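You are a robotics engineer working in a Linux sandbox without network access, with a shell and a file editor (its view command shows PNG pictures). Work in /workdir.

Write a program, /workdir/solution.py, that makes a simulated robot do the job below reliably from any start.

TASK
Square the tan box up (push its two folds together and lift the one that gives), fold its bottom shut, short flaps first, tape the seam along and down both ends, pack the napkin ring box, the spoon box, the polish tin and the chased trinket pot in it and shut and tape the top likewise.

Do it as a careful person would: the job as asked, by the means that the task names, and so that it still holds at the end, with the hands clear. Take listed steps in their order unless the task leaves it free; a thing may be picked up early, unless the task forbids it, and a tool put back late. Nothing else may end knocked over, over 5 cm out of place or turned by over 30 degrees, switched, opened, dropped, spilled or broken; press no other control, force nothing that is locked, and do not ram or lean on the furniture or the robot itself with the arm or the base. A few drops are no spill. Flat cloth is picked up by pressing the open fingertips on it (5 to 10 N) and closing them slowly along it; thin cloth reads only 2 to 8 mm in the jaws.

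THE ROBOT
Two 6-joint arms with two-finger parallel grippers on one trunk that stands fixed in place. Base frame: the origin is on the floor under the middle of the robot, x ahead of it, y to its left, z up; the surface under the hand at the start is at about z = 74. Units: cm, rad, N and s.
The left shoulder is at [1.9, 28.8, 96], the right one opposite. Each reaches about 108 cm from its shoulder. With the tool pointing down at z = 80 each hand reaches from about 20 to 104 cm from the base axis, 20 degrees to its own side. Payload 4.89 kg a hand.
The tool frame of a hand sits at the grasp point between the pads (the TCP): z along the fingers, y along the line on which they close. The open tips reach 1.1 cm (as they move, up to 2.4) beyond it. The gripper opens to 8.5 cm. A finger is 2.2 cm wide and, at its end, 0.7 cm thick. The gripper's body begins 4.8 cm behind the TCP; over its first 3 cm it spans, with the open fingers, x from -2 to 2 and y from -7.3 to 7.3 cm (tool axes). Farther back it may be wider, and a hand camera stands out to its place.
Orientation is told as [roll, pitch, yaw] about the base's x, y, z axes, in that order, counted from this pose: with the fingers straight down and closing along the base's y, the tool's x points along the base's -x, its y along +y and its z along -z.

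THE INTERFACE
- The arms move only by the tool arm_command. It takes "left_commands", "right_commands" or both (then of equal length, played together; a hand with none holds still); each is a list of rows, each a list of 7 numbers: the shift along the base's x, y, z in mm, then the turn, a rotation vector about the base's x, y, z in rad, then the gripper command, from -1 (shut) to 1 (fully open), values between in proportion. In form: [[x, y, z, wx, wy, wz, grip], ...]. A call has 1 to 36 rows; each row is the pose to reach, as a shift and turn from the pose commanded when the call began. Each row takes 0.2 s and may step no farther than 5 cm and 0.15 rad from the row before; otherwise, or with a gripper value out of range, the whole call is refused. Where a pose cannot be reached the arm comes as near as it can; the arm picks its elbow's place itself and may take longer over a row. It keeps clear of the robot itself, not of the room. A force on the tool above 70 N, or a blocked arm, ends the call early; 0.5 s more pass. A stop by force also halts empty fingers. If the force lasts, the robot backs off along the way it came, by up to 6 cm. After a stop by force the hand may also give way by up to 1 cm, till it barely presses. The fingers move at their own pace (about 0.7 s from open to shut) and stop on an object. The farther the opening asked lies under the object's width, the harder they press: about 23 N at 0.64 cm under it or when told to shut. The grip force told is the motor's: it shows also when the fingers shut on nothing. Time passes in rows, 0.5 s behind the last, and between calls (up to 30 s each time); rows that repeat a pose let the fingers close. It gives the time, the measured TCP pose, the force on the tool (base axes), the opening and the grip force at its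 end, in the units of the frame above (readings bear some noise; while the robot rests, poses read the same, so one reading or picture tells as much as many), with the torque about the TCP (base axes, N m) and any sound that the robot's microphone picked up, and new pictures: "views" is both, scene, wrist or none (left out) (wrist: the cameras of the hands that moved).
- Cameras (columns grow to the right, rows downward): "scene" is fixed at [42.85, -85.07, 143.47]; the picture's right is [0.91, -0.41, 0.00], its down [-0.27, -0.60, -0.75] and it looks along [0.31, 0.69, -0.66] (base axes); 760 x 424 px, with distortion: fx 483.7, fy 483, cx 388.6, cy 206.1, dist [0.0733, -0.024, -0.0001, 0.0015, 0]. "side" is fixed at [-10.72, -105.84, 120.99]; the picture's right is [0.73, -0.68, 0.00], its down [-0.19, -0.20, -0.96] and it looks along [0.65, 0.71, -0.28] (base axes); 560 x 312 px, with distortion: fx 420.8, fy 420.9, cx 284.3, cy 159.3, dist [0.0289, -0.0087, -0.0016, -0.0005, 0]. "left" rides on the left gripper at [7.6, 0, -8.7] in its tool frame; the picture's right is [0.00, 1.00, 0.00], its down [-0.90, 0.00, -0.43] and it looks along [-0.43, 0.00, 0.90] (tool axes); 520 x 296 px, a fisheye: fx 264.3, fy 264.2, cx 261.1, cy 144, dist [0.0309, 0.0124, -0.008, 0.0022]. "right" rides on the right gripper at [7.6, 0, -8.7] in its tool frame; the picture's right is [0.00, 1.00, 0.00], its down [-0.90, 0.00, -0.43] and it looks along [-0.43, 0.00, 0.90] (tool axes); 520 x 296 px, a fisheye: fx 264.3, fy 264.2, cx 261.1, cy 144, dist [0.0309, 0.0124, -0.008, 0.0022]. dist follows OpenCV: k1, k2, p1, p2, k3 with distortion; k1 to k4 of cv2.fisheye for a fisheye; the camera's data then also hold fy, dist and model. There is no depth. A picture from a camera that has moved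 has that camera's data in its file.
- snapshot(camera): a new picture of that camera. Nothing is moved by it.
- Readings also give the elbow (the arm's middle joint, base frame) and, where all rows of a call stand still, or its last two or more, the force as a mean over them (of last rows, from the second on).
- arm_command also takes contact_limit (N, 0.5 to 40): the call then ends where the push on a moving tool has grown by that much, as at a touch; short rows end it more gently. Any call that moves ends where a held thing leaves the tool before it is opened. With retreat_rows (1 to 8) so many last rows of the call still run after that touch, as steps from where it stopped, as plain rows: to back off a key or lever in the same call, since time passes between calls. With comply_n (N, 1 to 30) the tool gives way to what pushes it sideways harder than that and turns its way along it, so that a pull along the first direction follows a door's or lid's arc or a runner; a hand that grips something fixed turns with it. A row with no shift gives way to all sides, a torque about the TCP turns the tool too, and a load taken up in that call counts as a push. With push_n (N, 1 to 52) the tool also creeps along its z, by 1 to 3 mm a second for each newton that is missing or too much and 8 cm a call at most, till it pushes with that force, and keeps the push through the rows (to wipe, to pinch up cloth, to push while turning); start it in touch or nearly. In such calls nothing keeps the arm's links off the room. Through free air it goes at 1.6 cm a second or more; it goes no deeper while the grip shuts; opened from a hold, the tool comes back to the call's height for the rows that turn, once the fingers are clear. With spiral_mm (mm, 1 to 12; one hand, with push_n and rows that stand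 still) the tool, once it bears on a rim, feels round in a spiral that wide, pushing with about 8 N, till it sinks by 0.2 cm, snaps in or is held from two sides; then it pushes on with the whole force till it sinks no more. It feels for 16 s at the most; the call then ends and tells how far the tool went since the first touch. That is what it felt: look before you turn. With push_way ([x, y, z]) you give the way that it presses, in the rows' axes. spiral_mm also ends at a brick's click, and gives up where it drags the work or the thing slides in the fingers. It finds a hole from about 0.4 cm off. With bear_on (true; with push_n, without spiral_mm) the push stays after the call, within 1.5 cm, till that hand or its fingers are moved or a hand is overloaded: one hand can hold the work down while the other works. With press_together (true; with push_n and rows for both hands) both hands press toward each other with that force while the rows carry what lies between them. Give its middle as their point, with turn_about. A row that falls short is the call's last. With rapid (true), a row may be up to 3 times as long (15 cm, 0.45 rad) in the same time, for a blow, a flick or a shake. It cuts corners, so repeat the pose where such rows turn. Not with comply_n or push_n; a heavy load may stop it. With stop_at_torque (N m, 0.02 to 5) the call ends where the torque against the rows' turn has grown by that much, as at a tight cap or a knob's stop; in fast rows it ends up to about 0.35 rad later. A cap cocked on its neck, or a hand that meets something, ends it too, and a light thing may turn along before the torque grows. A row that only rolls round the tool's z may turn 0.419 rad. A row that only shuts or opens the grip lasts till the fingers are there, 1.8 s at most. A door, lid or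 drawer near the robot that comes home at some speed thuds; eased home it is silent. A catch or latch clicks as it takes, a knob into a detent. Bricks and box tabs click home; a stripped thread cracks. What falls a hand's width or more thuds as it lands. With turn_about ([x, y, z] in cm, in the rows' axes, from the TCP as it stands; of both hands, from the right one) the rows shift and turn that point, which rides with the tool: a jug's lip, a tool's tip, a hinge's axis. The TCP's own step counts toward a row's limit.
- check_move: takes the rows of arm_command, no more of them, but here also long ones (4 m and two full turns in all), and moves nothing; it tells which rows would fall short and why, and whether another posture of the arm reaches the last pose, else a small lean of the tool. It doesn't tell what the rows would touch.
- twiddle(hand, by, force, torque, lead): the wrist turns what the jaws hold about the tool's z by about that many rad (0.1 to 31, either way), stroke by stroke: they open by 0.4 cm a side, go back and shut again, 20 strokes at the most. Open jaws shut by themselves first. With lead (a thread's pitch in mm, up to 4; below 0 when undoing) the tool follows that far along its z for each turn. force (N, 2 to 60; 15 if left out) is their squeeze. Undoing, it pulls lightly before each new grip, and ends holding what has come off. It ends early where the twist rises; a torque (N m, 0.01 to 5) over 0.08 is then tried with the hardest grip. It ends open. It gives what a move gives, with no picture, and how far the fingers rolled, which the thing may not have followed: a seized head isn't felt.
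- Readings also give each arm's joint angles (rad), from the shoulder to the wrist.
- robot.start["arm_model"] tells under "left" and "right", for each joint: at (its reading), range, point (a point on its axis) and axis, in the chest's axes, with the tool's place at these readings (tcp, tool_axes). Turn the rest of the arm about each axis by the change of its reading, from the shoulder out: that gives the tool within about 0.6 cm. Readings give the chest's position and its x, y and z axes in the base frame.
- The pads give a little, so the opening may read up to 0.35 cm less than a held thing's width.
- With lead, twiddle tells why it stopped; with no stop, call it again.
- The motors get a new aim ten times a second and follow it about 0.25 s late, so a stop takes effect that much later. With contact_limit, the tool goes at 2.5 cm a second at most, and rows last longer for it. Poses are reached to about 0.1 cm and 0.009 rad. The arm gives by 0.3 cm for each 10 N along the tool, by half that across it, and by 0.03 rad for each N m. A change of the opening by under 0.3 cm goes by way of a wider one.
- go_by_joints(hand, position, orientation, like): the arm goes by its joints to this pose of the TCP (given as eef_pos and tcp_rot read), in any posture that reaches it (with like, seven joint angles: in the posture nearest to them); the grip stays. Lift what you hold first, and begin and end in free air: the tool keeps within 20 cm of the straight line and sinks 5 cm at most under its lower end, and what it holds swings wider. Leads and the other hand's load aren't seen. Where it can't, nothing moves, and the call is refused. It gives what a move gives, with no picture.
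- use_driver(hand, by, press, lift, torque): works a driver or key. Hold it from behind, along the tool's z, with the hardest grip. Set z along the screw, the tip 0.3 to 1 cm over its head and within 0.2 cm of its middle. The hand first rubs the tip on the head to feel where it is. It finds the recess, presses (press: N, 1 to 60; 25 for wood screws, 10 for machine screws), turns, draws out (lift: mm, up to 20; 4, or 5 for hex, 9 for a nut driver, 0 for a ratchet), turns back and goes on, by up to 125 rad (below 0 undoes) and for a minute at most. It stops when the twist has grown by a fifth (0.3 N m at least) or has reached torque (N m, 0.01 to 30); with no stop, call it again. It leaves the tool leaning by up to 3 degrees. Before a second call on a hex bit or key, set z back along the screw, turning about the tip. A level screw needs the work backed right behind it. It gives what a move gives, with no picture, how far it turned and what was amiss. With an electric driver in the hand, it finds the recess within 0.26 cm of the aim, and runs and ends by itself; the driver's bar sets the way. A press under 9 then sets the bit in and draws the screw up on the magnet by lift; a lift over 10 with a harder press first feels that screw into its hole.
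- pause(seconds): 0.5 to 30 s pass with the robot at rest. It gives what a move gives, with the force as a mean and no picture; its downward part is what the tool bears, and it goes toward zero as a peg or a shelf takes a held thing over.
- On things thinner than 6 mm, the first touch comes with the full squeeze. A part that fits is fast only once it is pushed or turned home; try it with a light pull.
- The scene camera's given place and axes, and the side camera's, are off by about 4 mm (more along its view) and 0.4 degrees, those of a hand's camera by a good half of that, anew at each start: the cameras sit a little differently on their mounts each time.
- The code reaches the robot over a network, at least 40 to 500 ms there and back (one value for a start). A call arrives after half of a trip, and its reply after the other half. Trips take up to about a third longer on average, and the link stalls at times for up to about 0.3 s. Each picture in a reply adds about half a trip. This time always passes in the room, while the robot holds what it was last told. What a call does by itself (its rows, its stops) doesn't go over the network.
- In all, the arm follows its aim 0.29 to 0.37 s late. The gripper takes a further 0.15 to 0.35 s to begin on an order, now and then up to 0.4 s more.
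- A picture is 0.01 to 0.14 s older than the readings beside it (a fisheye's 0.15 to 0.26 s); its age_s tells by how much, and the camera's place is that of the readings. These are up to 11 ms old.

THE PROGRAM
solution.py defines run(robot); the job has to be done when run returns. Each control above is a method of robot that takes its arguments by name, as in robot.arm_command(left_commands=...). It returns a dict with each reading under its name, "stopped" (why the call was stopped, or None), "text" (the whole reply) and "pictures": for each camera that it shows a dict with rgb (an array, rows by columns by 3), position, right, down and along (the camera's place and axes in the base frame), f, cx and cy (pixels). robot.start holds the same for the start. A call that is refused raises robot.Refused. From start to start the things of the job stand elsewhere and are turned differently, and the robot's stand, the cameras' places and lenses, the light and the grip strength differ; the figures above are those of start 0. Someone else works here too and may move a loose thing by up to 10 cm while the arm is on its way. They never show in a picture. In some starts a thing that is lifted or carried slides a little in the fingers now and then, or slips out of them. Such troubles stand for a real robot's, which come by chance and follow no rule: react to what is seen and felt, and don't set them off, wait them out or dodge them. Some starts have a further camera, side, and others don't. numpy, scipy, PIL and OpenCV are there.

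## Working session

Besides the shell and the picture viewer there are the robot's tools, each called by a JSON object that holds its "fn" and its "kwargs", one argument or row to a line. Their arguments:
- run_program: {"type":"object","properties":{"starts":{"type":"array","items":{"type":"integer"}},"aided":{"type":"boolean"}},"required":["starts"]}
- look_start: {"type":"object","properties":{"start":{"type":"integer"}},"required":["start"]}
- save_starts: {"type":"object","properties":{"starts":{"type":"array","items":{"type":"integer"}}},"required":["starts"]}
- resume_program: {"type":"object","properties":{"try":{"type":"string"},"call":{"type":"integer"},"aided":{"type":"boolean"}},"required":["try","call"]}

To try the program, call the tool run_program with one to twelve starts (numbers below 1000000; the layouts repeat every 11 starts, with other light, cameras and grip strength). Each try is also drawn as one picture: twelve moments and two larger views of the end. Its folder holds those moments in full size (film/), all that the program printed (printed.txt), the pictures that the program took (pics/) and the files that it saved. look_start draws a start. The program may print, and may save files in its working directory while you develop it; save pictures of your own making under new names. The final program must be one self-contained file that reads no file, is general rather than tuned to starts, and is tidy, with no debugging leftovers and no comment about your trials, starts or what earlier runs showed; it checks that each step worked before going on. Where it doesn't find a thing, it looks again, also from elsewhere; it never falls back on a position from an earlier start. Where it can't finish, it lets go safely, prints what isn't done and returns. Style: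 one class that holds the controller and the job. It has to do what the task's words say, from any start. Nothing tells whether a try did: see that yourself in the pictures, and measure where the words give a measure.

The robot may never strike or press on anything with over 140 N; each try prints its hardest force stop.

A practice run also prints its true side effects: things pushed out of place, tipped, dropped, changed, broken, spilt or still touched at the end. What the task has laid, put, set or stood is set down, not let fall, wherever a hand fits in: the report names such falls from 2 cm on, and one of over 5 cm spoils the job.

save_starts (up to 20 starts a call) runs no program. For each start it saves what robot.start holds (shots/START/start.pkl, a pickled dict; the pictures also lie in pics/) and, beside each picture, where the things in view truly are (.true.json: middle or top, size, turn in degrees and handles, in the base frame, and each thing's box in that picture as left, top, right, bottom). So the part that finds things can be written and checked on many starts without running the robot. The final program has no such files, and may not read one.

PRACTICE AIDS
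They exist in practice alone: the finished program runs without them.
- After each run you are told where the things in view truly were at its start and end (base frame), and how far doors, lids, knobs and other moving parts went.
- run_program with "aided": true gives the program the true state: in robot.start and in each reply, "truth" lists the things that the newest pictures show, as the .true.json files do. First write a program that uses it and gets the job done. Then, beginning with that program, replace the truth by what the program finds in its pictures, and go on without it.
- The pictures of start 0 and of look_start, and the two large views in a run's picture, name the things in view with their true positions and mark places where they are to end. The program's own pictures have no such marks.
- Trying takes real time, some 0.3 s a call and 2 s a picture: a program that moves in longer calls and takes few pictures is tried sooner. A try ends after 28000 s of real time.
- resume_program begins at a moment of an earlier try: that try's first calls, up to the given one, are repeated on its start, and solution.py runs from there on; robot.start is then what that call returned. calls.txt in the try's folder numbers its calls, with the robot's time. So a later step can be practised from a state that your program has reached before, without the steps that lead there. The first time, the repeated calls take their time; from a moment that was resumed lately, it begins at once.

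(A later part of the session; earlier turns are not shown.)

{"fn": "run_program", "kwargs": {
  "starts": [24,25,26,27,28,29,30,31,32,33],
  "aided": true
}}

```text
start 24: the program ran to its end; ended at 1080 s after 434 calls; force stops 0; side effects: none; picture: runs/043_start24/film.png
truly, at the start (base frame, cm): tan box middle [76.2, -15.9, 74.2], turned -63.0 degrees; napkin ring box middle [97.4, 17.2, 76.2], turned -14.0 degrees; tan box inside top [71.8, -18.2, 81.8], turned -63.0 degrees; spoon box middle [77.5, 10.2, 75.3], turned 76.0 degrees; polish tin middle [80.0, 22.8, 75.5], turned -150.0 degrees; chased trinket pot middle [64.7, 12.9, 75.9], turned 100.0 degrees; tan box back bottom flap middle [74.8, -33.5, 75.1], turned to 0.0 degrees (shut 90.0, open 0.0); tan box right bottom flap middle [76.8, -36.5, 74.4], turned to -0.0 degrees (shut 90.0, open 0.0); tan box front bottom flap middle [67.9, -20.2, 74.2], turned to 0.0 degrees (shut 90.0, open 0.0); tan box back wall middle [83.1, -29.2, 75.1], turned to 178.0 degrees (shut 90.0, open 0.0); tan box left bottom flap middle [66.6, -16.9, 74.8], turned to 0.0 degrees (shut 90.0, open 0.0); blue tape gun middle [83.6, -48.0, 76.9], turned 3.0 degrees; tan box left wall middle [74.6, -12.8, 74.8], turned to 2.0 degrees (shut 90.0, open 0.0); tan box back top flap middle [91.5, -24.9, 75.1], turned to 0.0 degrees (shut 90.0, open 0.0); tan box front top flap middle [84.6, -11.6, 74.2], turned to 0.0 degrees (shut 90.0, open 0.0); tan box left top flap middle [82.6, -8.7, 74.8], turned to 0.0 degrees (shut 90.0, open 0.0)
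truly, at the end (base frame, cm): tan box middle [77.7, -5.1, 79.7], turned -36.0 degrees; napkin ring box middle [70.1, -13.5, 76.9], turned -37.0 degrees; tan box inside top [73.1, -11.3, 74.8], turned -36.0 degrees; spoon box middle [76.6, -10.3, 76.0], turned -37.0 degrees; polish tin middle [68.2, -5.0, 76.2], turned -153.0 degrees; chased trinket pot middle [77.2, -17.9, 76.6], turned 78.0 degrees; tan box left top flap middle [67.1, -7.0, 84.9], turned to 90.0 degrees (shut 90.0, open 0.0); tan box right top flap middle [79.0, -15.6, 84.9], turned to 90.0 degrees (shut 90.0, open 0.0); tan box left wall middle [64.0, -4.7, 79.7], turned to 90.6 degrees (shut 90.0, open 0.0); tan box back top flap middle [70.7, -14.3, 85.3], turned to 90.2 degrees (shut 90.0, open 0.0); tan box front top flap middle [75.4, -8.2, 85.3], turned to 90.3 degrees (shut 90.0, open 0.0); tan box right wall middle [82.1, -17.9, 79.7], turned to 90.6 degrees (shut 90.0, open 0.0); tan box back wall middle [68.4, -17.4, 79.7], turned to 89.4 degrees (shut 90.0, open 0.0); blue tape gun middle [84.2, -48.1, 76.9], turned 3.0 degrees; tan box left bottom flap middle [67.1, -7.0, 74.5], turned to 89.7 degrees (shut 90.0, open 0.0); tan box right bottom flap middle [79.0, -15.6, 74.5], turned to 89.7 degrees (shut 90.0, open 0.0)
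truly, parts that move: tan box back bottom flap turns from 90 (shut) to 0 (open) degrees: 0 at the start, 0 to 90.4 on the way, 90 at the end; tan box right bottom flap turns from 90 (shut) to 0 (open) degrees: -0 at the start, -0 to 147.5 on the way, 89.7 at the end; tan box front bottom flap turns from 90 (shut) to 0 (open) degrees: 0 at the start, -0.1 to 90.3 on the way, 90 at the end; tan box back wall turns from 90 (shut) to 0 (open) degrees: 178 at the start, 45 to 178 on the way, 89.4 at the end; tan box left bottom flap turns from 90 (shut) to 0 (open) degrees: 0 at the start, 0 to 150.7 on the way, 89.7 at the end; tan box left wall turns from 90 (shut) to 0 (open) degrees: 2 at the start, 2 to 135 on the way, 90.6 at the end; tan box back top flap turns from 90 (shut) to 0 (open) degrees: 0 at the start, -0.1 to 90.3 on the way, 90.2 at the end; tan box front top flap turns from 90 (shut) to 0 (open) degrees: 0 at the start, 0 to 90.3 on the way, 90.3 at the end
Trying again, because the spoon box slipped out of the fingers.
Trying again, because emulated slip.
Trying again, because emulated slip.
Trying again, because the napkin ring box slipped out of the fingers.
The box is packed, and taped at the bottom and the top.

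start 25: the program ran to its end; ended at 1047 s after 395 calls; force stops 0; side effects: none; picture: runs/043_start25/film.png
truly, at the start (base frame, cm): napkin ring box middle [81.2, 19.5, 76.2], turned 54.0 degrees; tan box inside top [83.3, -6.5, 81.8], turned -122.0 degrees; spoon box middle [91.8, 17.1, 75.3], turned -88.0 degrees; polish tin middle [68.7, 10.0, 75.5], turned -118.0 degrees; chased trinket pot middle [68.4, 20.8, 75.9], turned -155.0 degrees; tan box right bottom flap middle [70.0, -20.0, 74.4], turned to -0.0 degrees (shut 90.0, open 0.0); tan box back bottom flap middle [71.6, -16.9, 75.1], turned to 0.0 degrees (shut 90.0, open 0.0); tan box right wall middle [77.6, -24.8, 74.4], turned to 2.0 degrees (shut 90.0, open 0.0); tan box back wall middle [79.5, -21.9, 75.1], turned to 178.0 degrees (shut 90.0, open 0.0); tan box front bottom flap middle [79.5, -4.2, 74.2], turned to 0.0 degrees (shut 90.0, open 0.0); tan box left bottom flap middle [81.7, -1.4, 74.8], turned to 0.0 degrees (shut 90.0, open 0.0); tan box right top flap middle [85.2, -29.6, 74.4], turned to -0.0 degrees (shut 90.0, open 0.0); tan box back top flap middle [87.4, -26.9, 75.1], turned to 0.0 degrees (shut 90.0, open 0.0); tan box left wall middle [89.4, -6.2, 74.8], turned to 2.0 degrees (shut 90.0, open 0.0); tan box front top flap middle [95.4, -14.2, 74.2], turned to 0.0 degrees (shut 90.0, open 0.0)
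truly, at the end (base frame, cm): tan box middle [78.3, -5.5, 79.7], turned -38.0 degrees; napkin ring box middle [70.6, -13.3, 76.8], turned 142.0 degrees; tan box inside top [73.5, -11.5, 74.8], turned -38.0 degrees; spoon box middle [77.0, -9.9, 76.0], turned -42.0 degrees; polish tin middle [68.5, -4.6, 76.2], turned 130.0 degrees; chased trinket pot middle [77.7, -18.6, 76.6], turned 166.0 degrees; tan box left top flap middle [67.9, -7.0, 85.1], turned to 87.8 degrees (shut 90.0, open 0.0)
truly, parts that move: tan box right bottom flap turns from 90 (shut) to 0 (open) degrees: -0 at the start, -0 to 155.2 on the way, 89.7 at the end; tan box back bottom flap turns from 90 (shut) to 0 (open) degrees: 0 at the start, 0 to 90.4 on the way, 90 at the end; tan box right wall turns from 90 (shut) to 0 (open) degrees: 2 at the start, 2 to 135 on the way, 89.1 at the end; tan box back wall turns from 90 (shut) to 0 (open) degrees: 178 at the start, 45 to 178 on the way, 90.9 at the end; tan box front bottom flap turns from 90 (shut) to 0 (open) degrees: 0 at the start, -0.1 to 90.4 on the way, 90 at the end; tan box left bottom flap turns from 90 (shut) to 0 (open) degrees: 0 at the start, 0 to 147 on the way, 89.7 at the end; tan box right top flap turns from 90 (shut) to 0 (open) degrees: -0 at the start, -0 to 146.4 on the way, 88.8 at the end; tan box back top flap turns from 90 (shut) to 0 (open) degrees: 0 at the start, 0 to 90.3 on the way, 53.3 at the end
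Trying again, because the tape gun has slid in the fingers.
Trying again, because the polish tin slipped out of the fingers.
Trying again, because the tape gun slipped out of the fingers.
Trying again, because there is no way to take the tape gun.
Trying again, because there is no way to take the tape gun.
Trying again, because there is no way to take the tape gun.
Stopped, because there is no way to take the tape gun. Not done: tape the top.

start 26: the program ran to its end; ended at 589 s after 261 calls; force stops 0; side effects: order pot was dropped, not set down; chased trinket pot was let fall 19 cm into its place; picture: runs/043_start26/film.png
truly, at the start (base frame, cm): tan box middle [82.6, -3.9, 74.2], turned -107.0 degrees; napkin ring box middle [77.7, 18.2, 76.2], turned -89.0 degrees; tan box inside top [77.9, -2.5, 81.8], turned -107.0 degrees; spoon box middle [65.4, 17.3, 75.3], turned 19.0 degrees; polish tin middle [65.0, 3.7, 75.5], turned -10.0 degrees; chased trinket pot middle [71.6, 30.6, 75.9], turned 97.0 degrees; tan box right bottom flap middle [68.6, -19.0, 74.4], turned to -0.0 degrees (shut 90.0, open 0.0); tan box back bottom flap middle [69.3, -15.5, 75.1], turned to 0.0 degrees (shut 90.0, open 0.0); tan box right wall middle [77.2, -21.7, 74.4], turned to 2.0 degrees (shut 90.0, open 0.0); tan box back wall middle [78.3, -18.3, 75.1], turned to 178.0 degrees (shut 90.0, open 0.0); tan box front bottom flap middle [73.7, -1.2, 74.2], turned to 0.0 degrees (shut 90.0, open 0.0); tan box right top flap middle [85.8, -24.3, 74.4], turned to -0.0 degrees (shut 90.0, open 0.0); tan box left bottom flap middle [75.1, 2.0, 74.8], turned to 0.0 degrees (shut 90.0, open 0.0); tan box back top flap middle [87.2, -21.0, 75.1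], turned to 0.0 degrees (shut 90.0, open 0.0)
truly, at the end (base frame, cm): tan box middle [80.5, -7.0, 79.7], turned -90.0 degrees; napkin ring box middle [79.9, 19.9, 76.2], turned -89.0 degrees; tan box inside top [72.9, -7.1, 74.8], turned -90.0 degrees; spoon box middle [65.4, 17.3, 75.3], turned 19.0 degrees; polish tin middle [90.0, 15.9, 75.5], turned -3.0 degrees; chased trinket pot middle [73.1, 1.1, 76.6], turned -9.0 degrees; tan box left top flap middle [72.8, 4.3, 88.7], turned to -0.9 degrees (shut 90.0, open 0.0); tan box back top flap middle [65.3, -7.0, 89.1], turned to 1.2 degrees (shut 90.0, open 0.0); tan box right top flap middle [72.9, -18.2, 88.7], turned to -0.0 degrees (shut 90.0, open 0.0)
truly, parts that move: tan box right bottom flap turns from 90 (shut) to 0 (open) degrees: -0 at the start, -0 to 154.6 on the way, 90 at the end; tan box back bottom flap turns from 90 (shut) to 0 (open) degrees: 0 at the start, 0 to 90.5 on the way, 90.2 at the end; tan box right wall turns from 90 (shut) to 0 (open) degrees: 2 at the start, 2 to 135 on the way, 90.5 at the end; tan box back wall turns from 90 (shut) to 0 (open) degrees: 178 at the start, 45 to 178 on the way, 89.5 at the end; tan box front bottom flap turns from 90 (shut) to 0 (open) degrees: 0 at the start, -0.1 to 90.5 on the way, 90.3 at the end; tan box right top flap turns from 90 (shut) to 0 (open) degrees: -0 at the start, -0 to -0 on the way, -0 at the end; tan box left bottom flap turns from 90 (shut) to 0 (open) degrees: 0 at the start, 0 to 146.2 on the way, 90 at the end; tan box back top flap turns from 90 (shut) to 0 (open) degrees: 0 at the start, 0 to 1.9 on the way, 1.2 at the end
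Trying again, because emulated slip.
Trying again, because there is no way to take the chased trinket pot.
Trying again, because there is no way to take the chased trinket pot.
Trying again, because there is no way to take the chased trinket pot.
Stopped, because there is no way to take the chased trinket pot. Not done: pack the chased trinket pot, pack the spoon box, pack the polish tin, pack the napkin ring box, fold the short flaps of the top, turn the box for taping the top, fold the long flaps of the top, tape the top.

start 27: the program ran to its end; ended at 1048 s after 420 calls; force stops 0; side effects: none; picture: runs/043_start27/film.png
truly, at the start (base frame, cm): tan box middle [73.5, -18.4, 74.2], turned -36.0 degrees; napkin ring box middle [94.5, 5.4, 76.2], turned 108.0 degrees; tan box inside top [70.6, -22.4, 81.8], turned -36.0 degrees; spoon box middle [79.8, 11.0, 75.3], turned -86.0 degrees; polish tin middle [61.4, -1.9, 75.5], turned 3.0 degrees; chased trinket pot middle [71.0, 13.1, 75.9], turned 80.0 degrees; tan box left bottom flap middle [65.4, -23.6, 74.8], turned to 0.0 degrees (shut 90.0, open 0.0); tan box front bottom flap middle [68.0, -26.0, 74.2], turned to 0.0 degrees (shut 90.0, open 0.0); tan box back bottom flap middle [80.1, -34.8, 75.1], turned to 0.0 degrees (shut 90.0, open 0.0); tan box right bottom flap middle [83.2, -36.5, 74.4], turned to -0.0 degrees (shut 90.0, open 0.0); tan box left wall middle [70.7, -16.3, 74.8], turned to 2.0 degrees (shut 90.0, open 0.0); tan box left top flap middle [76.0, -9.0, 74.8], turned to 0.0 degrees (shut 90.0, open 0.0); tan box back wall middle [85.7, -27.2, 75.1], turned to 178.0 degrees (shut 90.0, open 0.0); blue tape gun middle [86.5, -51.8, 76.9], turned 19.0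 degrees; tan box right wall middle [88.5, -29.3, 74.4], turned to 2.0 degrees (shut 90.0, open 0.0); tan box front top flap middle [79.1, -10.8, 74.2], turned to 0.0 degrees (shut 90.0, open 0.0)
truly, at the end (base frame, cm): tan box middle [77.9, -4.9, 79.7], turned -39.0 degrees; napkin ring box middle [70.2, -13.2, 76.9], turned 141.0 degrees; tan box inside top [73.1, -10.9, 74.8], turned -39.0 degrees; spoon box middle [76.6, -9.9, 76.0], turned 138.0 degrees; polish tin middle [68.4, -4.7, 76.2], turned 146.0 degrees; chased trinket pot middle [76.9, -18.0, 76.6], turned 60.0 degrees; tan box left top flap middle [67.4, -6.3, 84.9], turned to 90.0 degrees (shut 90.0, open 0.0); tan box right top flap middle [78.9, -15.5, 84.9], turned to 90.0 degrees (shut 90.0, open 0.0); tan box left wall middle [64.4, -4.0, 79.7], turned to 89.7 degrees (shut 90.0, open 0.0); tan box front top flap middle [75.5, -7.9, 85.3], turned to 90.3 degrees (shut 90.0, open 0.0); tan box back top flap middle [70.7, -14.0, 85.3], turned to 90.2 degrees (shut 90.0, open 0.0); tan box right wall middle [81.9, -17.9, 79.7], turned to 89.7 degrees (shut 90.0, open 0.0); tan box back wall middle [68.3, -17.0, 79.7], turned to 90.3 degrees (shut 90.0, open 0.0); tan box left bottom flap middle [67.4, -6.3, 74.5], turned to 89.7 degrees (shut 90.0, open 0.0); blue tape gun middle [86.3, -51.3, 76.9], turned 19.0 degrees; tan box right bottom flap middle [78.9, -15.5, 74.5], turned to 89.7 degrees (shut 90.0, open 0.0)
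truly, parts that move: tan box left bottom flap turns from 90 (shut) to 0 (open) degrees: 0 at the start, 0 to 158.1 on the way, 89.7 at the end; tan box front bottom flap turns from 90 (shut) to 0 (open) degrees: 0 at the start, -0.1 to 90.6 on the way, 90 at the end; tan box back bottom flap turns from 90 (shut) to 0 (open) degrees: 0 at the start, 0 to 90.6 on the way, 90 at the end; tan box right bottom flap turns from 90 (shut) to 0 (open) degrees: -0 at the start, -0 to 144.1 on the way, 89.7 at the end; tan box left wall turns from 90 (shut) to 0 (open) degrees: 2 at the start, 2 to 135 on the way, 89.7 at the end; tan box left top flap turns from 90 (shut) to 0 (open) degrees: 0 at the start, -0.1 to 145.8 on the way, 90 at the end; tan box back wall turns from 90 (shut) to 0 (open) degrees: 178 at the start, 45 to 178 on the way, 90.3 at the end; tan box right wall turns from 90 (shut) to 0 (open) degrees: 2 at the start, 2 to 135 on the way, 89.7 at the end
Trying again, because the tape gun slipped out of the fingers.
Trying again, because emulated slip.
The box is packed, and taped at the bottom and the top.

start 28: the program ran to its end; ended at 1618 s after 572 calls; force stops 0; side effects: none; picture: runs/043_start28/film.png
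truly, at the start (base frame, cm): tan box middle [79.0, -7.2, 74.2], turned -78.0 degrees; napkin ring box middle [100.4, 13.7, 76.2], turned 139.0 degrees; tan box inside top [74.2, -8.2, 81.8], turned -78.0 degrees; spoon box middle [81.7, 13.2, 75.3], turned -80.0 degrees; polish tin middle [71.9, 16.9, 75.5], turned 34.0 degrees; chased trinket pot middle [63.8, 26.3, 75.9], turned 91.0 degrees; tan box back bottom flap middle [72.9, -23.8, 75.1], turned to 0.0 degrees (shut 90.0, open 0.0); tan box right bottom flap middle [74.0, -27.2, 74.4], turned to -0.0 degrees (shut 90.0, open 0.0); tan box back wall middle [82.1, -21.9, 75.1], turned to 178.0 degrees (shut 90.0, open 0.0); tan box front bottom flap middle [69.8, -9.1, 74.2], turned to 0.0 degrees (shut 90.0, open 0.0); tan box left bottom flap middle [69.5, -5.6, 74.8], turned to 0.0 degrees (shut 90.0, open 0.0); tan box right wall middle [82.9, -25.3, 74.4], turned to 2.0 degrees (shut 90.0, open 0.0); tan box left wall middle [78.3, -3.8, 74.8], turned to 2.0 degrees (shut 90.0, open 0.0); tan box back top flap middle [91.3, -19.9, 75.1], turned to 0.0 degrees (shut 90.0, open 0.0); blue tape gun middle [81.8, -40.9, 76.9], turned 17.0 degrees; tan box right top flap middle [91.6, -23.4, 74.4], turned to -0.0 degrees (shut 90.0, open 0.0)
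truly, at the end (base frame, cm): tan box middle [76.0, -1.6, 79.7], turned -35.0 degrees; napkin ring box middle [68.3, -10.3, 77.1], turned 144.0 degrees; tan box inside top [71.5, -7.8, 74.8], turned -35.0 degrees; spoon box middle [76.9, -8.5, 76.0], turned -36.0 degrees; polish tin middle [67.1, -1.7, 76.2], turned -97.0 degrees; chased trinket pot middle [76.6, -15.2, 76.6], turned -36.0 degrees; tan box left top flap middle [65.6, -3.6, 85.5], turned to 81.8 degrees (shut 90.0, open 0.0); tan box front top flap middle [75.8, -1.9, 89.1], turned to 6.1 degrees (shut 90.0, open 0.0); tan box left wall middle [62.5, -1.4, 79.7], turned to 89.2 degrees (shut 90.0, open 0.0); tan box back top flap middle [67.7, -13.5, 89.0], turned to 12.7 degrees (shut 90.0, open 0.0)
truly, parts that move: tan box back bottom flap turns from 90 (shut) to 0 (open) degrees: 0 at the start, 0 to 90.4 on the way, 90 at the end; tan box right bottom flap turns from 90 (shut) to 0 (open) degrees: -0 at the start, -0 to 149 on the way, 89.7 at the end; tan box back wall turns from 90 (shut) to 0 (open) degrees: 178 at the start, 45 to 178 on the way, 90.8 at the end; tan box front bottom flap turns from 90 (shut) to 0 (open) degrees: 0 at the start, -0.1 to 90.4 on the way, 90 at the end; tan box left bottom flap turns from 90 (shut) to 0 (open) degrees: 0 at the start, 0 to 152.2 on the way, 89.7 at the end; tan box right wall turns from 90 (shut) to 0 (open) degrees: 2 at the start, 2 to 135 on the way, 89.2 at the end; tan box left wall turns from 90 (shut) to 0 (open) degrees: 2 at the start, 2 to 135 on the way, 89.2 at the end; tan box back top flap turns from 90 (shut) to 0 (open) degrees: 0 at the start, -1 to 26.8 on the way, 12.7 at the end
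Trying again, because emulated slip.
Trying again, because emulated slip.
Trying again, because emulated slip.
Trying again, because the long flaps jam on the short ones.
Trying again, because the long flaps jam on the short ones.
Trying again, because the long flaps jam on the short ones.
Trying again, because the long flaps jam on the short ones.
Stopped, because the long flaps jam on the short ones. Not done: fold the long flaps of the top, tape the top.

start 29: the program ran to its end; ended at 1394 s after 515 calls; force stops 0; side effects: none; picture: runs/043_start29/film.png
truly, at the start (base frame, cm): napkin ring box middle [79.1, 32.4, 76.2], turned 133.0 degrees; tan box inside top [71.5, -2.5, 81.8], turned -90.0 degrees; spoon box middle [65.6, 31.2, 75.3], turned 130.0 degrees; polish tin middle [75.6, 16.8, 75.5], turned 123.0 degrees; chased trinket pot middle [95.1, 10.9, 75.9], turned -151.0 degrees; tan box back bottom flap middle [67.1, -17.5, 75.1], turned to 0.0 degrees (shut 90.0, open 0.0); tan box right bottom flap middle [67.5, -21.0, 74.4], turned to -0.0 degrees (shut 90.0, open 0.0); tan box front bottom flap middle [67.1, -2.5, 74.2], turned to 0.0 degrees (shut 90.0, open 0.0); tan box left bottom flap middle [67.5, 1.0, 74.8], turned to 0.0 degrees (shut 90.0, open 0.0); tan box back wall middle [76.5, -17.5, 75.1], turned to 178.0 degrees (shut 90.0, open 0.0); tan box right wall middle [76.5, -21.0, 74.4], turned to 2.0 degrees (shut 90.0, open 0.0); tan box left wall middle [76.5, 1.0, 74.8], turned to 2.0 degrees (shut 90.0, open 0.0); tan box back top flap middle [85.9, -17.5, 75.1], turned to 0.0 degrees (shut 90.0, open 0.0); tan box right top flap middle [85.5, -21.0, 74.4], turned to -0.0 degrees (shut 90.0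, open 0.0); tan box front top flap middle [85.9, -2.5, 74.2], turned to 0.0 degrees (shut 90.0, open 0.0); tan box left top flap middle [85.5, 1.0, 74.8], turned to 0.0 degrees (shut 90.0, open 0.0)
truly, at the end (base frame, cm): tan box middle [71.8, -12.6, 79.7], turned -46.0 degrees; napkin ring box middle [62.9, -19.9, 77.0], turned 136.0 degrees; tan box inside top [66.4, -18.0, 74.8], turned -46.0 degrees; spoon box middle [70.6, -17.5, 76.0], turned 132.0 degrees; polish tin middle [63.1, -10.9, 76.2], turned -91.0 degrees; chased trinket pot middle [70.3, -26.1, 76.6], turned -180.0 degrees; tan box back top flap middle [61.8, -22.9, 89.0], turned to 15.2 degrees (shut 90.0, open 0.0); tan box right top flap middle [71.6, -23.4, 84.9], turned to 89.7 degrees (shut 90.0, open 0.0); tan box back wall middle [61.1, -23.6, 79.7], turned to 91.4 degrees (shut 90.0, open 0.0)
truly, parts that move: tan box back bottom flap turns from 90 (shut) to 0 (open) degrees: 0 at the start, -1.5 to 90.3 on the way, 90 at the end; tan box right bottom flap turns from 90 (shut) to 0 (open) degrees: -0 at the start, -0 to 143.2 on the way, 89.7 at the end; tan box front bottom flap turns from 90 (shut) to 0 (open) degrees: 0 at the start, -1.5 to 90.4 on the way, 90 at the end; tan box left bottom flap turns from 90 (shut) to 0 (open) degrees: 0 at the start, 0 to 157 on the way, 89.7 at the end; tan box back wall turns from 90 (shut) to 0 (open) degrees: 178 at the start, 45 to 178 on the way, 91.4 at the end; tan box right wall turns from 90 (shut) to 0 (open) degrees: 2 at the start, 2 to 135 on the way, 88.6 at the end; tan box left wall turns from 90 (shut) to 0 (open) degrees: 2 at the start, 2 to 135 on the way, 88.6 at the end; tan box back top flap turns from 90 (shut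) to 0 (open) degrees: 0 at the start, -0.8 to 31.3 on the way, 15.2 at the end
Trying again, because the tape gun has slid in the fingers.
Trying again, because emulated slip.
Trying again, because the long flaps jam on the short ones.
Trying again, because the long flaps jam on the short ones.
Trying again, because the long flaps jam on the short ones.
Trying again, because the long flaps jam on the short ones.
Stopped, because the long flaps jam on the short ones. Not done: fold the long flaps of the top, tape the top.

start 30: the program ran to its end; ended at 1584 s after 589 calls; force stops 0; side effects: none; picture: runs/043_start30/film.png
truly, at the start (base frame, cm): tan box middle [75.8, -21.1, 74.2], turned -94.0 degrees; napkin ring box middle [102.1, -3.0, 76.2], turned -158.0 degrees; tan box inside top [70.9, -20.7, 81.8], turned -94.0 degrees; spoon box middle [88.2, 7.2, 75.3], turned 161.0 degrees; polish tin middle [71.3, 4.8, 75.5], turned -92.0 degrees; chased trinket pot middle [85.9, -3.5, 75.9], turned 14.0 degrees; tan box front bottom flap middle [66.4, -20.4, 74.2], turned to 0.0 degrees (shut 90.0, open 0.0); tan box back bottom flap middle [65.3, -35.3, 75.1], turned to 0.0 degrees (shut 90.0, open 0.0); tan box left bottom flap middle [67.1, -16.9, 74.8], turned to 0.0 degrees (shut 90.0, open 0.0); tan box right bottom flap middle [65.5, -38.8, 74.4], turned to -0.0 degrees (shut 90.0, open 0.0); tan box back wall middle [74.7, -36.0, 75.1], turned to 178.0 degrees (shut 90.0, open 0.0); tan box left wall middle [76.1, -17.6, 74.8], turned to 2.0 degrees (shut 90.0, open 0.0); tan box right wall middle [74.4, -39.5, 74.4], turned to 2.0 degrees (shut 90.0, open 0.0)
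truly, at the end (base frame, cm): tan box middle [79.4, -1.7, 79.7], turned -33.0 degrees; napkin ring box middle [72.1, -10.7, 77.0], turned -32.0 degrees; tan box inside top [75.3, -8.2, 74.8], turned -33.0 degrees; spoon box middle [77.9, -6.0, 76.0], turned 146.0 degrees; polish tin middle [69.8, -1.7, 76.2], turned 60.0 degrees; chased trinket pot middle [79.9, -15.0, 76.6], turned -23.0 degrees; tan box left top flap middle [69.1, -4.2, 85.5], turned to 81.8 degrees (shut 90.0, open 0.0); tan box front top flap middle [79.1, -2.2, 89.1], turned to 8.8 degrees (shut 90.0, open 0.0)
truly, parts that move: tan box front bottom flap turns from 90 (shut) to 0 (open) degrees: 0 at the start, -0.1 to 90.6 on the way, 90 at the end; tan box back bottom flap turns from 90 (shut) to 0 (open) degrees: 0 at the start, 0 to 90.6 on the way, 90 at the end; tan box left bottom flap turns from 90 (shut) to 0 (open) degrees: 0 at the start, 0 to 143.6 on the way, 89.7 at the end; tan box right bottom flap turns from 90 (shut) to 0 (open) degrees: -0 at the start, -0 to 156.9 on the way, 89.7 at the end; tan box back wall turns from 90 (shut) to 0 (open) degrees: 178 at the start, 45 to 178 on the way, 90.4 at the end; tan box left wall turns from 90 (shut) to 0 (open) degrees: 2 at the start, 2 to 135 on the way, 89.6 at the end; tan box right wall turns from 90 (shut) to 0 (open) degrees: 2 at the start, 2 to 135 on the way, 89.6 at the end; tan box left top flap turns from 90 (shut) to 0 (open) degrees: 0 at the start, -0.1 to 135.2 on the way, 81.8 at the end
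Trying again, because the polish tin slipped out of the fingers.
Trying again, because emulated slip.
Trying again, because the spoon box slipped out of the fingers.
Trying again, because emulated slip.
Trying again, because the long flaps jam on the short ones.
Trying again, because the long flaps jam on the short ones.
Trying again, because the long flaps jam on the short ones.
Trying again, because the long flaps jam on the short ones.
Stopped, because the long flaps jam on the short ones. Not done: fold the long flaps of the top, tape the top.

start 31: the program ran to its end; ended at 197 s after 102 calls; force stops 1, the hardest at 75 N; side effects: none; picture: runs/043_start31/film.png
truly, at the start (base frame, cm): tan box middle [81.5, -12.5, 74.2], turned -90.0 degrees; napkin ring box middle [92.8, 5.6, 76.2], turned -109.0 degrees; tan box inside top [76.5, -12.5, 81.8], turned -90.0 degrees; spoon box middle [73.9, 26.4, 75.3], turned 142.0 degrees; polish tin middle [85.1, 23.8, 75.5], turned 87.0 degrees; chased trinket pot middle [72.3, 2.1, 75.9], turned 171.0 degrees; tan box back bottom flap middle [72.1, -27.5, 75.1], turned to 0.0 degrees (shut 90.0, open 0.0); tan box right bottom flap middle [72.5, -31.0, 74.4], turned to -0.0 degrees (shut 90.0, open 0.0); tan box front bottom flap middle [72.1, -12.5, 74.2], turned to 0.0 degrees (shut 90.0, open 0.0); tan box back wall middle [81.5, -27.5, 75.1], turned to 178.0 degrees (shut 90.0, open 0.0); tan box right wall middle [81.5, -31.0, 74.4], turned to 2.0 degrees (shut 90.0, open 0.0); tan box left bottom flap middle [72.5, -9.0, 74.8], turned to 0.0 degrees (shut 90.0, open 0.0); tan box left wall middle [81.5, -9.0, 74.8], turned to 2.0 degrees (shut 90.0, open 0.0); tan box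 back top flap middle [90.9, -27.5, 75.1], turned to 0.0 degrees (shut 90.0, open 0.0); tan box right top flap middle [90.5, -31.0, 74.4], turned to -0.0 degrees (shut 90.0, open 0.0); tan box front top flap middle [90.9, -12.5, 74.2], turned to 0.0 degrees (shut 90.0, open 0.0)
truly, at the end (base frame, cm): tan box middle [41.0, -8.3, 1.1], turned -79.0 degrees; napkin ring box middle [92.1, 17.8, 76.2], turned -140.0 degrees; spoon box middle [71.9, 30.4, 75.3], turned 143.0 degrees; polish tin middle [85.1, 23.8, 75.5], turned 87.0 degrees; chased trinket pot middle [71.8, 18.3, 75.9], turned -178.0 degrees
truly, parts that move: tan box back bottom flap turns from 90 (shut) to 0 (open) degrees: 0 at the start, 0 to 0 on the way, 0 at the end; tan box right bottom flap turns from 90 (shut) to 0 (open) degrees: -0 at the start, -0 to -0 on the way, 0 at the end; tan box front bottom flap turns from 90 (shut) to 0 (open) degrees: 0 at the start, 0 to 0.1 on the way, 0.1 at the end; tan box back wall turns from 90 (shut) to 0 (open) degrees: 178 at the start, 178 to 178 on the way, 178 at the end; tan box right wall turns from 90 (shut) to 0 (open) degrees: 2 at the start, 2 to 2 on the way, 2 at the end; tan box left bottom flap turns from 90 (shut) to 0 (open) degrees: 0 at the start, 0 to 0 on the way, 0 at the end; tan box left wall turns from 90 (shut) to 0 (open) degrees: 2 at the start, 2 to 2 on the way, 2 at the end; tan box back top flap turns from 90 (shut) to 0 (open) degrees: 0 at the start, 0 to 0 on the way, 0 at the end
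Trying again, because the chased trinket pot slipped out of the fingers.
Trying again, because a hand ran into something.
Trying again, because the tan box is not to be seen.
Trying again, because the tan box is not to be seen.
Trying again, because the tan box is not to be seen.
Stopped, because the tan box is not to be seen. Not done: open the carton, square the carton up, stand it bottom up, fold the short flaps of the bottom, turn the box for taping the bottom, fold the long flaps of the bottom, tape the bottom, turn the box back, lay the box on its side, stand it top up, pack the chased trinket pot, pack the spoon box, pack the polish tin, pack the napkin ring box, fold the short flaps of the top, turn the box for taping the top, fold the long flaps of the top, tape the top.

start 32: the program ran to its end; ended at 1048 s after 415 calls; force stops 0; side effects: none; picture: runs/043_start32/film.png
truly, at the start (base frame, cm): tan box middle [79.2, -6.0, 74.2], turned -75.0 degrees; napkin ring box middle [96.1, 35.7, 76.2], turned 145.0 degrees; tan box inside top [74.4, -7.3, 81.8], turned -75.0 degrees; spoon box middle [78.9, 12.0, 75.3], turned 179.0 degrees; polish tin middle [77.0, 41.2, 75.5], turned -23.0 degrees; chased trinket pot middle [87.7, 20.8, 75.9], turned 177.0 degrees; tan box front bottom flap middle [70.1, -8.4, 74.2], turned to 0.0 degrees (shut 90.0, open 0.0); tan box left bottom flap middle [69.6, -4.9, 74.8], turned to 0.0 degrees (shut 90.0, open 0.0); tan box back bottom flap middle [74.1, -22.9, 75.1], turned to 0.0 degrees (shut 90.0, open 0.0); tan box right bottom flap middle [75.4, -26.2, 74.4], turned to -0.0 degrees (shut 90.0, open 0.0); tan box left wall middle [78.2, -2.6, 74.8], turned to 2.0 degrees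 (shut 90.0, open 0.0); tan box back wall middle [83.1, -20.4, 75.1], turned to 178.0 degrees (shut 90.0, open 0.0); tan box right wall middle [84.1, -23.8, 74.4], turned to 2.0 degrees (shut 90.0, open 0.0); tan box left top flap middle [86.9, -0.2, 74.8], turned to 0.0 degrees (shut 90.0, open 0.0); tan box front top flap middle [88.2, -3.5, 74.2], turned to 0.0 degrees (shut 90.0, open 0.0); tan box back top flap middle [92.2, -17.9, 75.1], turned to 0.0 degrees (shut 90.0, open 0.0)
truly, at the end (base frame, cm): tan box middle [78.7, -5.0, 79.7], turned -37.0 degrees; napkin ring box middle [70.7, -13.7, 76.9], turned 142.0 degrees; tan box inside top [74.1, -11.1, 74.8], turned -37.0 degrees; spoon box middle [77.5, -10.1, 76.0], turned 140.0 degrees; polish tin middle [69.4, -4.6, 76.2], turned -59.0 degrees; chased trinket pot middle [78.4, -18.2, 76.6], turned 43.0 degrees; tan box left top flap middle [68.3, -6.6, 84.9], turned to 90.0 degrees (shut 90.0, open 0.0); tan box right top flap middle [79.9, -15.6, 84.9], turned to 90.0 degrees (shut 90.0, open 0.0); tan box left wall middle [65.2, -4.3, 79.7], turned to 89.5 degrees (shut 90.0, open 0.0); tan box front top flap middle [76.4, -8.0, 85.3], turned to 90.3 degrees (shut 90.0, open 0.0); tan box back top flap middle [71.8, -14.2, 85.3], turned to 90.2 degrees (shut 90.0, open 0.0); tan box right wall middle [83.0, -17.9, 79.7], turned to 89.5 degrees (shut 90.0, open 0.0); blue tape gun middle [81.7, -47.2, 76.9], turned 25.0 degrees; tan box back wall middle [69.4, -17.2, 79.7], turned to 90.5 degrees (shut 90.0, open 0.0); tan box left bottom flap middle [68.3, -6.6, 74.5], turned to 89.7 degrees (shut 90.0, open 0.0); tan box right bottom flap middle [79.9, -15.6, 74.5], turned to 89.7 degrees (shut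 90.0, open 0.0)
truly, parts that move: tan box front bottom flap turns from 90 (shut) to 0 (open) degrees: 0 at the start, -0.1 to 90.4 on the way, 90 at the end; tan box left bottom flap turns from 90 (shut) to 0 (open) degrees: 0 at the start, 0 to 151.1 on the way, 89.7 at the end; tan box back bottom flap turns from 90 (shut) to 0 (open) degrees: 0 at the start, 0 to 90.4 on the way, 90 at the end; tan box right bottom flap turns from 90 (shut) to 0 (open) degrees: -0 at the start, -0 to 148.2 on the way, 89.7 at the end; tan box left wall turns from 90 (shut) to 0 (open) degrees: 2 at the start, 2 to 135 on the way, 89.5 at the end; tan box back wall turns from 90 (shut) to 0 (open) degrees: 178 at the start, 45 to 178 on the way, 90.5 at the end; tan box right wall turns from 90 (shut) to 0 (open) degrees: 2 at the start, 2 to 135 on the way, 89.5 at the end; tan box left top flap turns from 90 (shut) to 0 (open) degrees: 0 at the start, 0 to 146.2 on the way, 90 at the end
Trying again, because emulated slip.
Trying again, because emulated slip.
Trying again, because emulated slip.
The box is packed, and taped at the bottom and the top.

start 33: the program ran to its end; ended at 1103 s after 439 calls; force stops 0; side effects: none; picture: runs/043_start33/film.png
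truly, at the start (base frame, cm): tan box middle [86.0, -28.5, 74.2], turned -118.0 degrees; napkin ring box middle [66.2, -5.4, 76.2], turned 68.0 degrees; tan box inside top [81.6, -26.2, 81.8], turned -118.0 degrees; spoon box middle [86.0, -3.7, 75.3], turned -119.0 degrees; polish tin middle [73.1, 17.5, 75.5], turned 70.0 degrees; chased trinket pot middle [85.9, 13.8, 75.9], turned -24.0 degrees; tan box back bottom flap middle [70.7, -37.3, 75.1], turned to 0.0 degrees (shut 90.0, open 0.0); tan box right bottom flap middle [69.3, -40.6, 74.4], turned to -0.0 degrees (shut 90.0, open 0.0); tan box right wall middle [77.3, -44.9, 74.4], turned to 2.0 degrees (shut 90.0, open 0.0); tan box back wall middle [78.9, -41.8, 75.1], turned to 178.0 degrees (shut 90.0, open 0.0); tan box front bottom flap middle [77.7, -24.1, 74.2], turned to 0.0 degrees (shut 90.0, open 0.0); tan box right top flap middle [85.2, -49.1, 74.4], turned to -0.0 degrees (shut 90.0, open 0.0); tan box back top flap middle [87.2, -46.2, 75.1], turned to 0.0 degrees (shut 90.0, open 0.0); tan box left bottom flap middle [79.7, -21.2, 74.8], turned to 0.0 degrees (shut 90.0, open 0.0); tan box left wall middle [87.6, -25.4, 74.8], turned to 2.0 degrees (shut 90.0, open 0.0); tan box front top flap middle [94.3, -32.9, 74.2], turned to 0.0 degrees (shut 90.0, open 0.0)
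truly, at the end (base frame, cm): tan box middle [78.2, -5.0, 79.7], turned -37.0 degrees; napkin ring box middle [70.2, -13.7, 76.9], turned 142.0 degrees; tan box inside top [73.6, -11.1, 74.8], turned -37.0 degrees; spoon box middle [77.4, -10.3, 76.9], turned 140.0 degrees; polish tin middle [68.9, -4.9, 76.2], turned -132.0 degrees; chased trinket pot middle [77.9, -18.5, 76.6], turned 133.0 degrees; tan box left top flap middle [67.7, -6.6, 84.8], turned to 92.0 degrees (shut 90.0, open 0.0); tan box right top flap middle [79.4, -15.6, 84.8], turned to 91.2 degrees (shut 90.0, open 0.0); tan box left wall middle [64.7, -4.3, 79.7], turned to 89.7 degrees (shut 90.0, open 0.0); tan box front top flap middle [75.9, -8.0, 85.3], turned to 90.4 degrees (shut 90.0, open 0.0); tan box back top flap middle [71.3, -14.2, 85.3], turned to 90.3 degrees (shut 90.0, open 0.0); tan box right wall middle [82.5, -17.9, 79.7], turned to 89.7 degrees (shut 90.0, open 0.0); tan box back wall middle [68.9, -17.2, 79.7], turned to 90.3 degrees (shut 90.0, open 0.0); tan box left bottom flap middle [67.7, -6.6, 74.5], turned to 89.7 degrees (shut 90.0, open 0.0); tan box right bottom flap middle [79.4, -15.6, 74.5], turned to 89.7 degrees (shut 90.0, open 0.0); tan box back bottom flap middle [71.3, -14.2, 74.2], turned to 90.0 degrees (shut 90.0, open 0.0)
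truly, parts that move: tan box back bottom flap turns from 90 (shut) to 0 (open) degrees: 0 at the start, 0 to 90.4 on the way, 90 at the end; tan box right bottom flap turns from 90 (shut) to 0 (open) degrees: -0 at the start, -0 to 147.2 on the way, 89.7 at the end; tan box right wall turns from 90 (shut) to 0 (open) degrees: 2 at the start, 2 to 135 on the way, 89.7 at the end; tan box back wall turns from 90 (shut) to 0 (open) degrees: 178 at the start, 45 to 178 on the way, 90.3 at the end; tan box front bottom flap turns from 90 (shut) to 0 (open) degrees: 0 at the start, -0.1 to 90.4 on the way, 90 at the end; tan box right top flap turns from 90 (shut) to 0 (open) degrees: -0 at the start, -0 to 138.8 on the way, 91.2 at the end; tan box back top flap turns from 90 (shut) to 0 (open) degrees: 0 at the start, -0.2 to 90.4 on the way, 90.3 at the end; tan box left bottom flap turns from 90 (shut) to 0 (open) degrees: 0 at the start, 0 to 153 on the way, 89.7 at the end
Trying again, because emulated slip.
Trying again, because emulated slip.
Trying again, because emulated slip.
The box is packed, and taped at the bottom and the top.
```

```bash
cd /workdir; sed -n '/=== step 2/,/TROUBLE/p' runs/043_start31/log.txt | cut -c1-220 | head -60
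```

```text
=== step 2 draw the carton in (call 34) 20:18:09
35 [78] draw_carton_in/find_flat_carton/travel l [ 51.7  15.8 119.1] F[-1  0  0] g8.5 r [ 52.  -42.  119.1] F[0 0 0] g8.5
   SEE tan box [ 81.19 -12.17   0.26   2.  ] c=0.96 TRUE [ 81.5 -12.5  74.2] 0.0 
38 [82] draw_carton_in/travel l [81.  -8.5 78.9] F[ 0  1 -1] g0.0 r [ 80.6 -30.9  79.1] F[-1  0  1] g0.0
39 [84] draw_carton_in/press l [80.9 -8.6 77.5] F[0 0 1] g0.0 r [ 80.7 -30.8  77.5] F[-1  0  3] g0.0
40 [86] draw_carton_in/press/bear l [80.9 -8.6 77.3] F[0 0 5] g0.0 r [ 80.7 -30.8  77.5] F[-2  0  8] g0.0
41 [87] draw_carton_in/press/bear l [80.9 -8.6 77.3] F[0 0 7] g0.0 r [ 80.7 -30.8  77.5] F[-2  0  9] g0.0
42 [89] draw_carton_in/press/bear l [80.9 -8.6 77.3] F[-1  1  8] g0.0 r [ 80.7 -30.8  77.5] F[-2  0  9] g0.0
43 [92] draw_carton_in l [73.8 -3.5 77.3] F[ 3 -1  9] g0.0 r [ 73.7 -25.9  77.5] F[ 4 -5 11] g0.0
44 [94] draw_carton_in l [73.7 -3.4 79.8] F[0 0 1] g0.0 r [ 73.4 -25.7  80. ] F[ 0  0 -1] g0.0
45 [97] draw_carton_in/find_flat_carton/travel l [ 52.2  15.9 119. ] F[-1  1  0] g8.5 r [ 51.9 -42.  119.1] F[-1  0  0] g8.5
   SEE tan box [74.5  -7.33  0.07  2.  ] c=0.96 TRUE [74.8 -7.7 74.2] 0.0 
=== step 3 open the carton (call 47) 20:18:47
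48 [102] open_carton/travel l [74.3  6.2 78.4] F[0 0 0] g6.0 r [ 74.5 -35.6  78.4] F[0 1 0] g6.0
49 [104] open_carton l [74.7  6.2 76.1] F[0 0 1] g6.0 r [ 74.6 -35.6  76. ] F[0 0 0] g6.0
50 [105] open_carton l [74.6  5.  76. ] F[ 1 -1  0] g6.0 r [ 74.6 -34.3  76. ] F[0 1 1] g6.0
51 [110] open_carton r [ 74.5 -32.8  76.7] F[  0 -33   0] g6.0
52 [117] open_carton l [74.9  7.5 76. ] F[-1  2 -1] g6.0 r [ 74.8 -29.7  88.2] F[ 1 -4  1] g6.0 stops so far: 1, the hardest at 75 N stopped in row 28 (right hand): the force on the tool passed its limit at 75 N (the rea
!!! TROUBLE a hand ran into something
```

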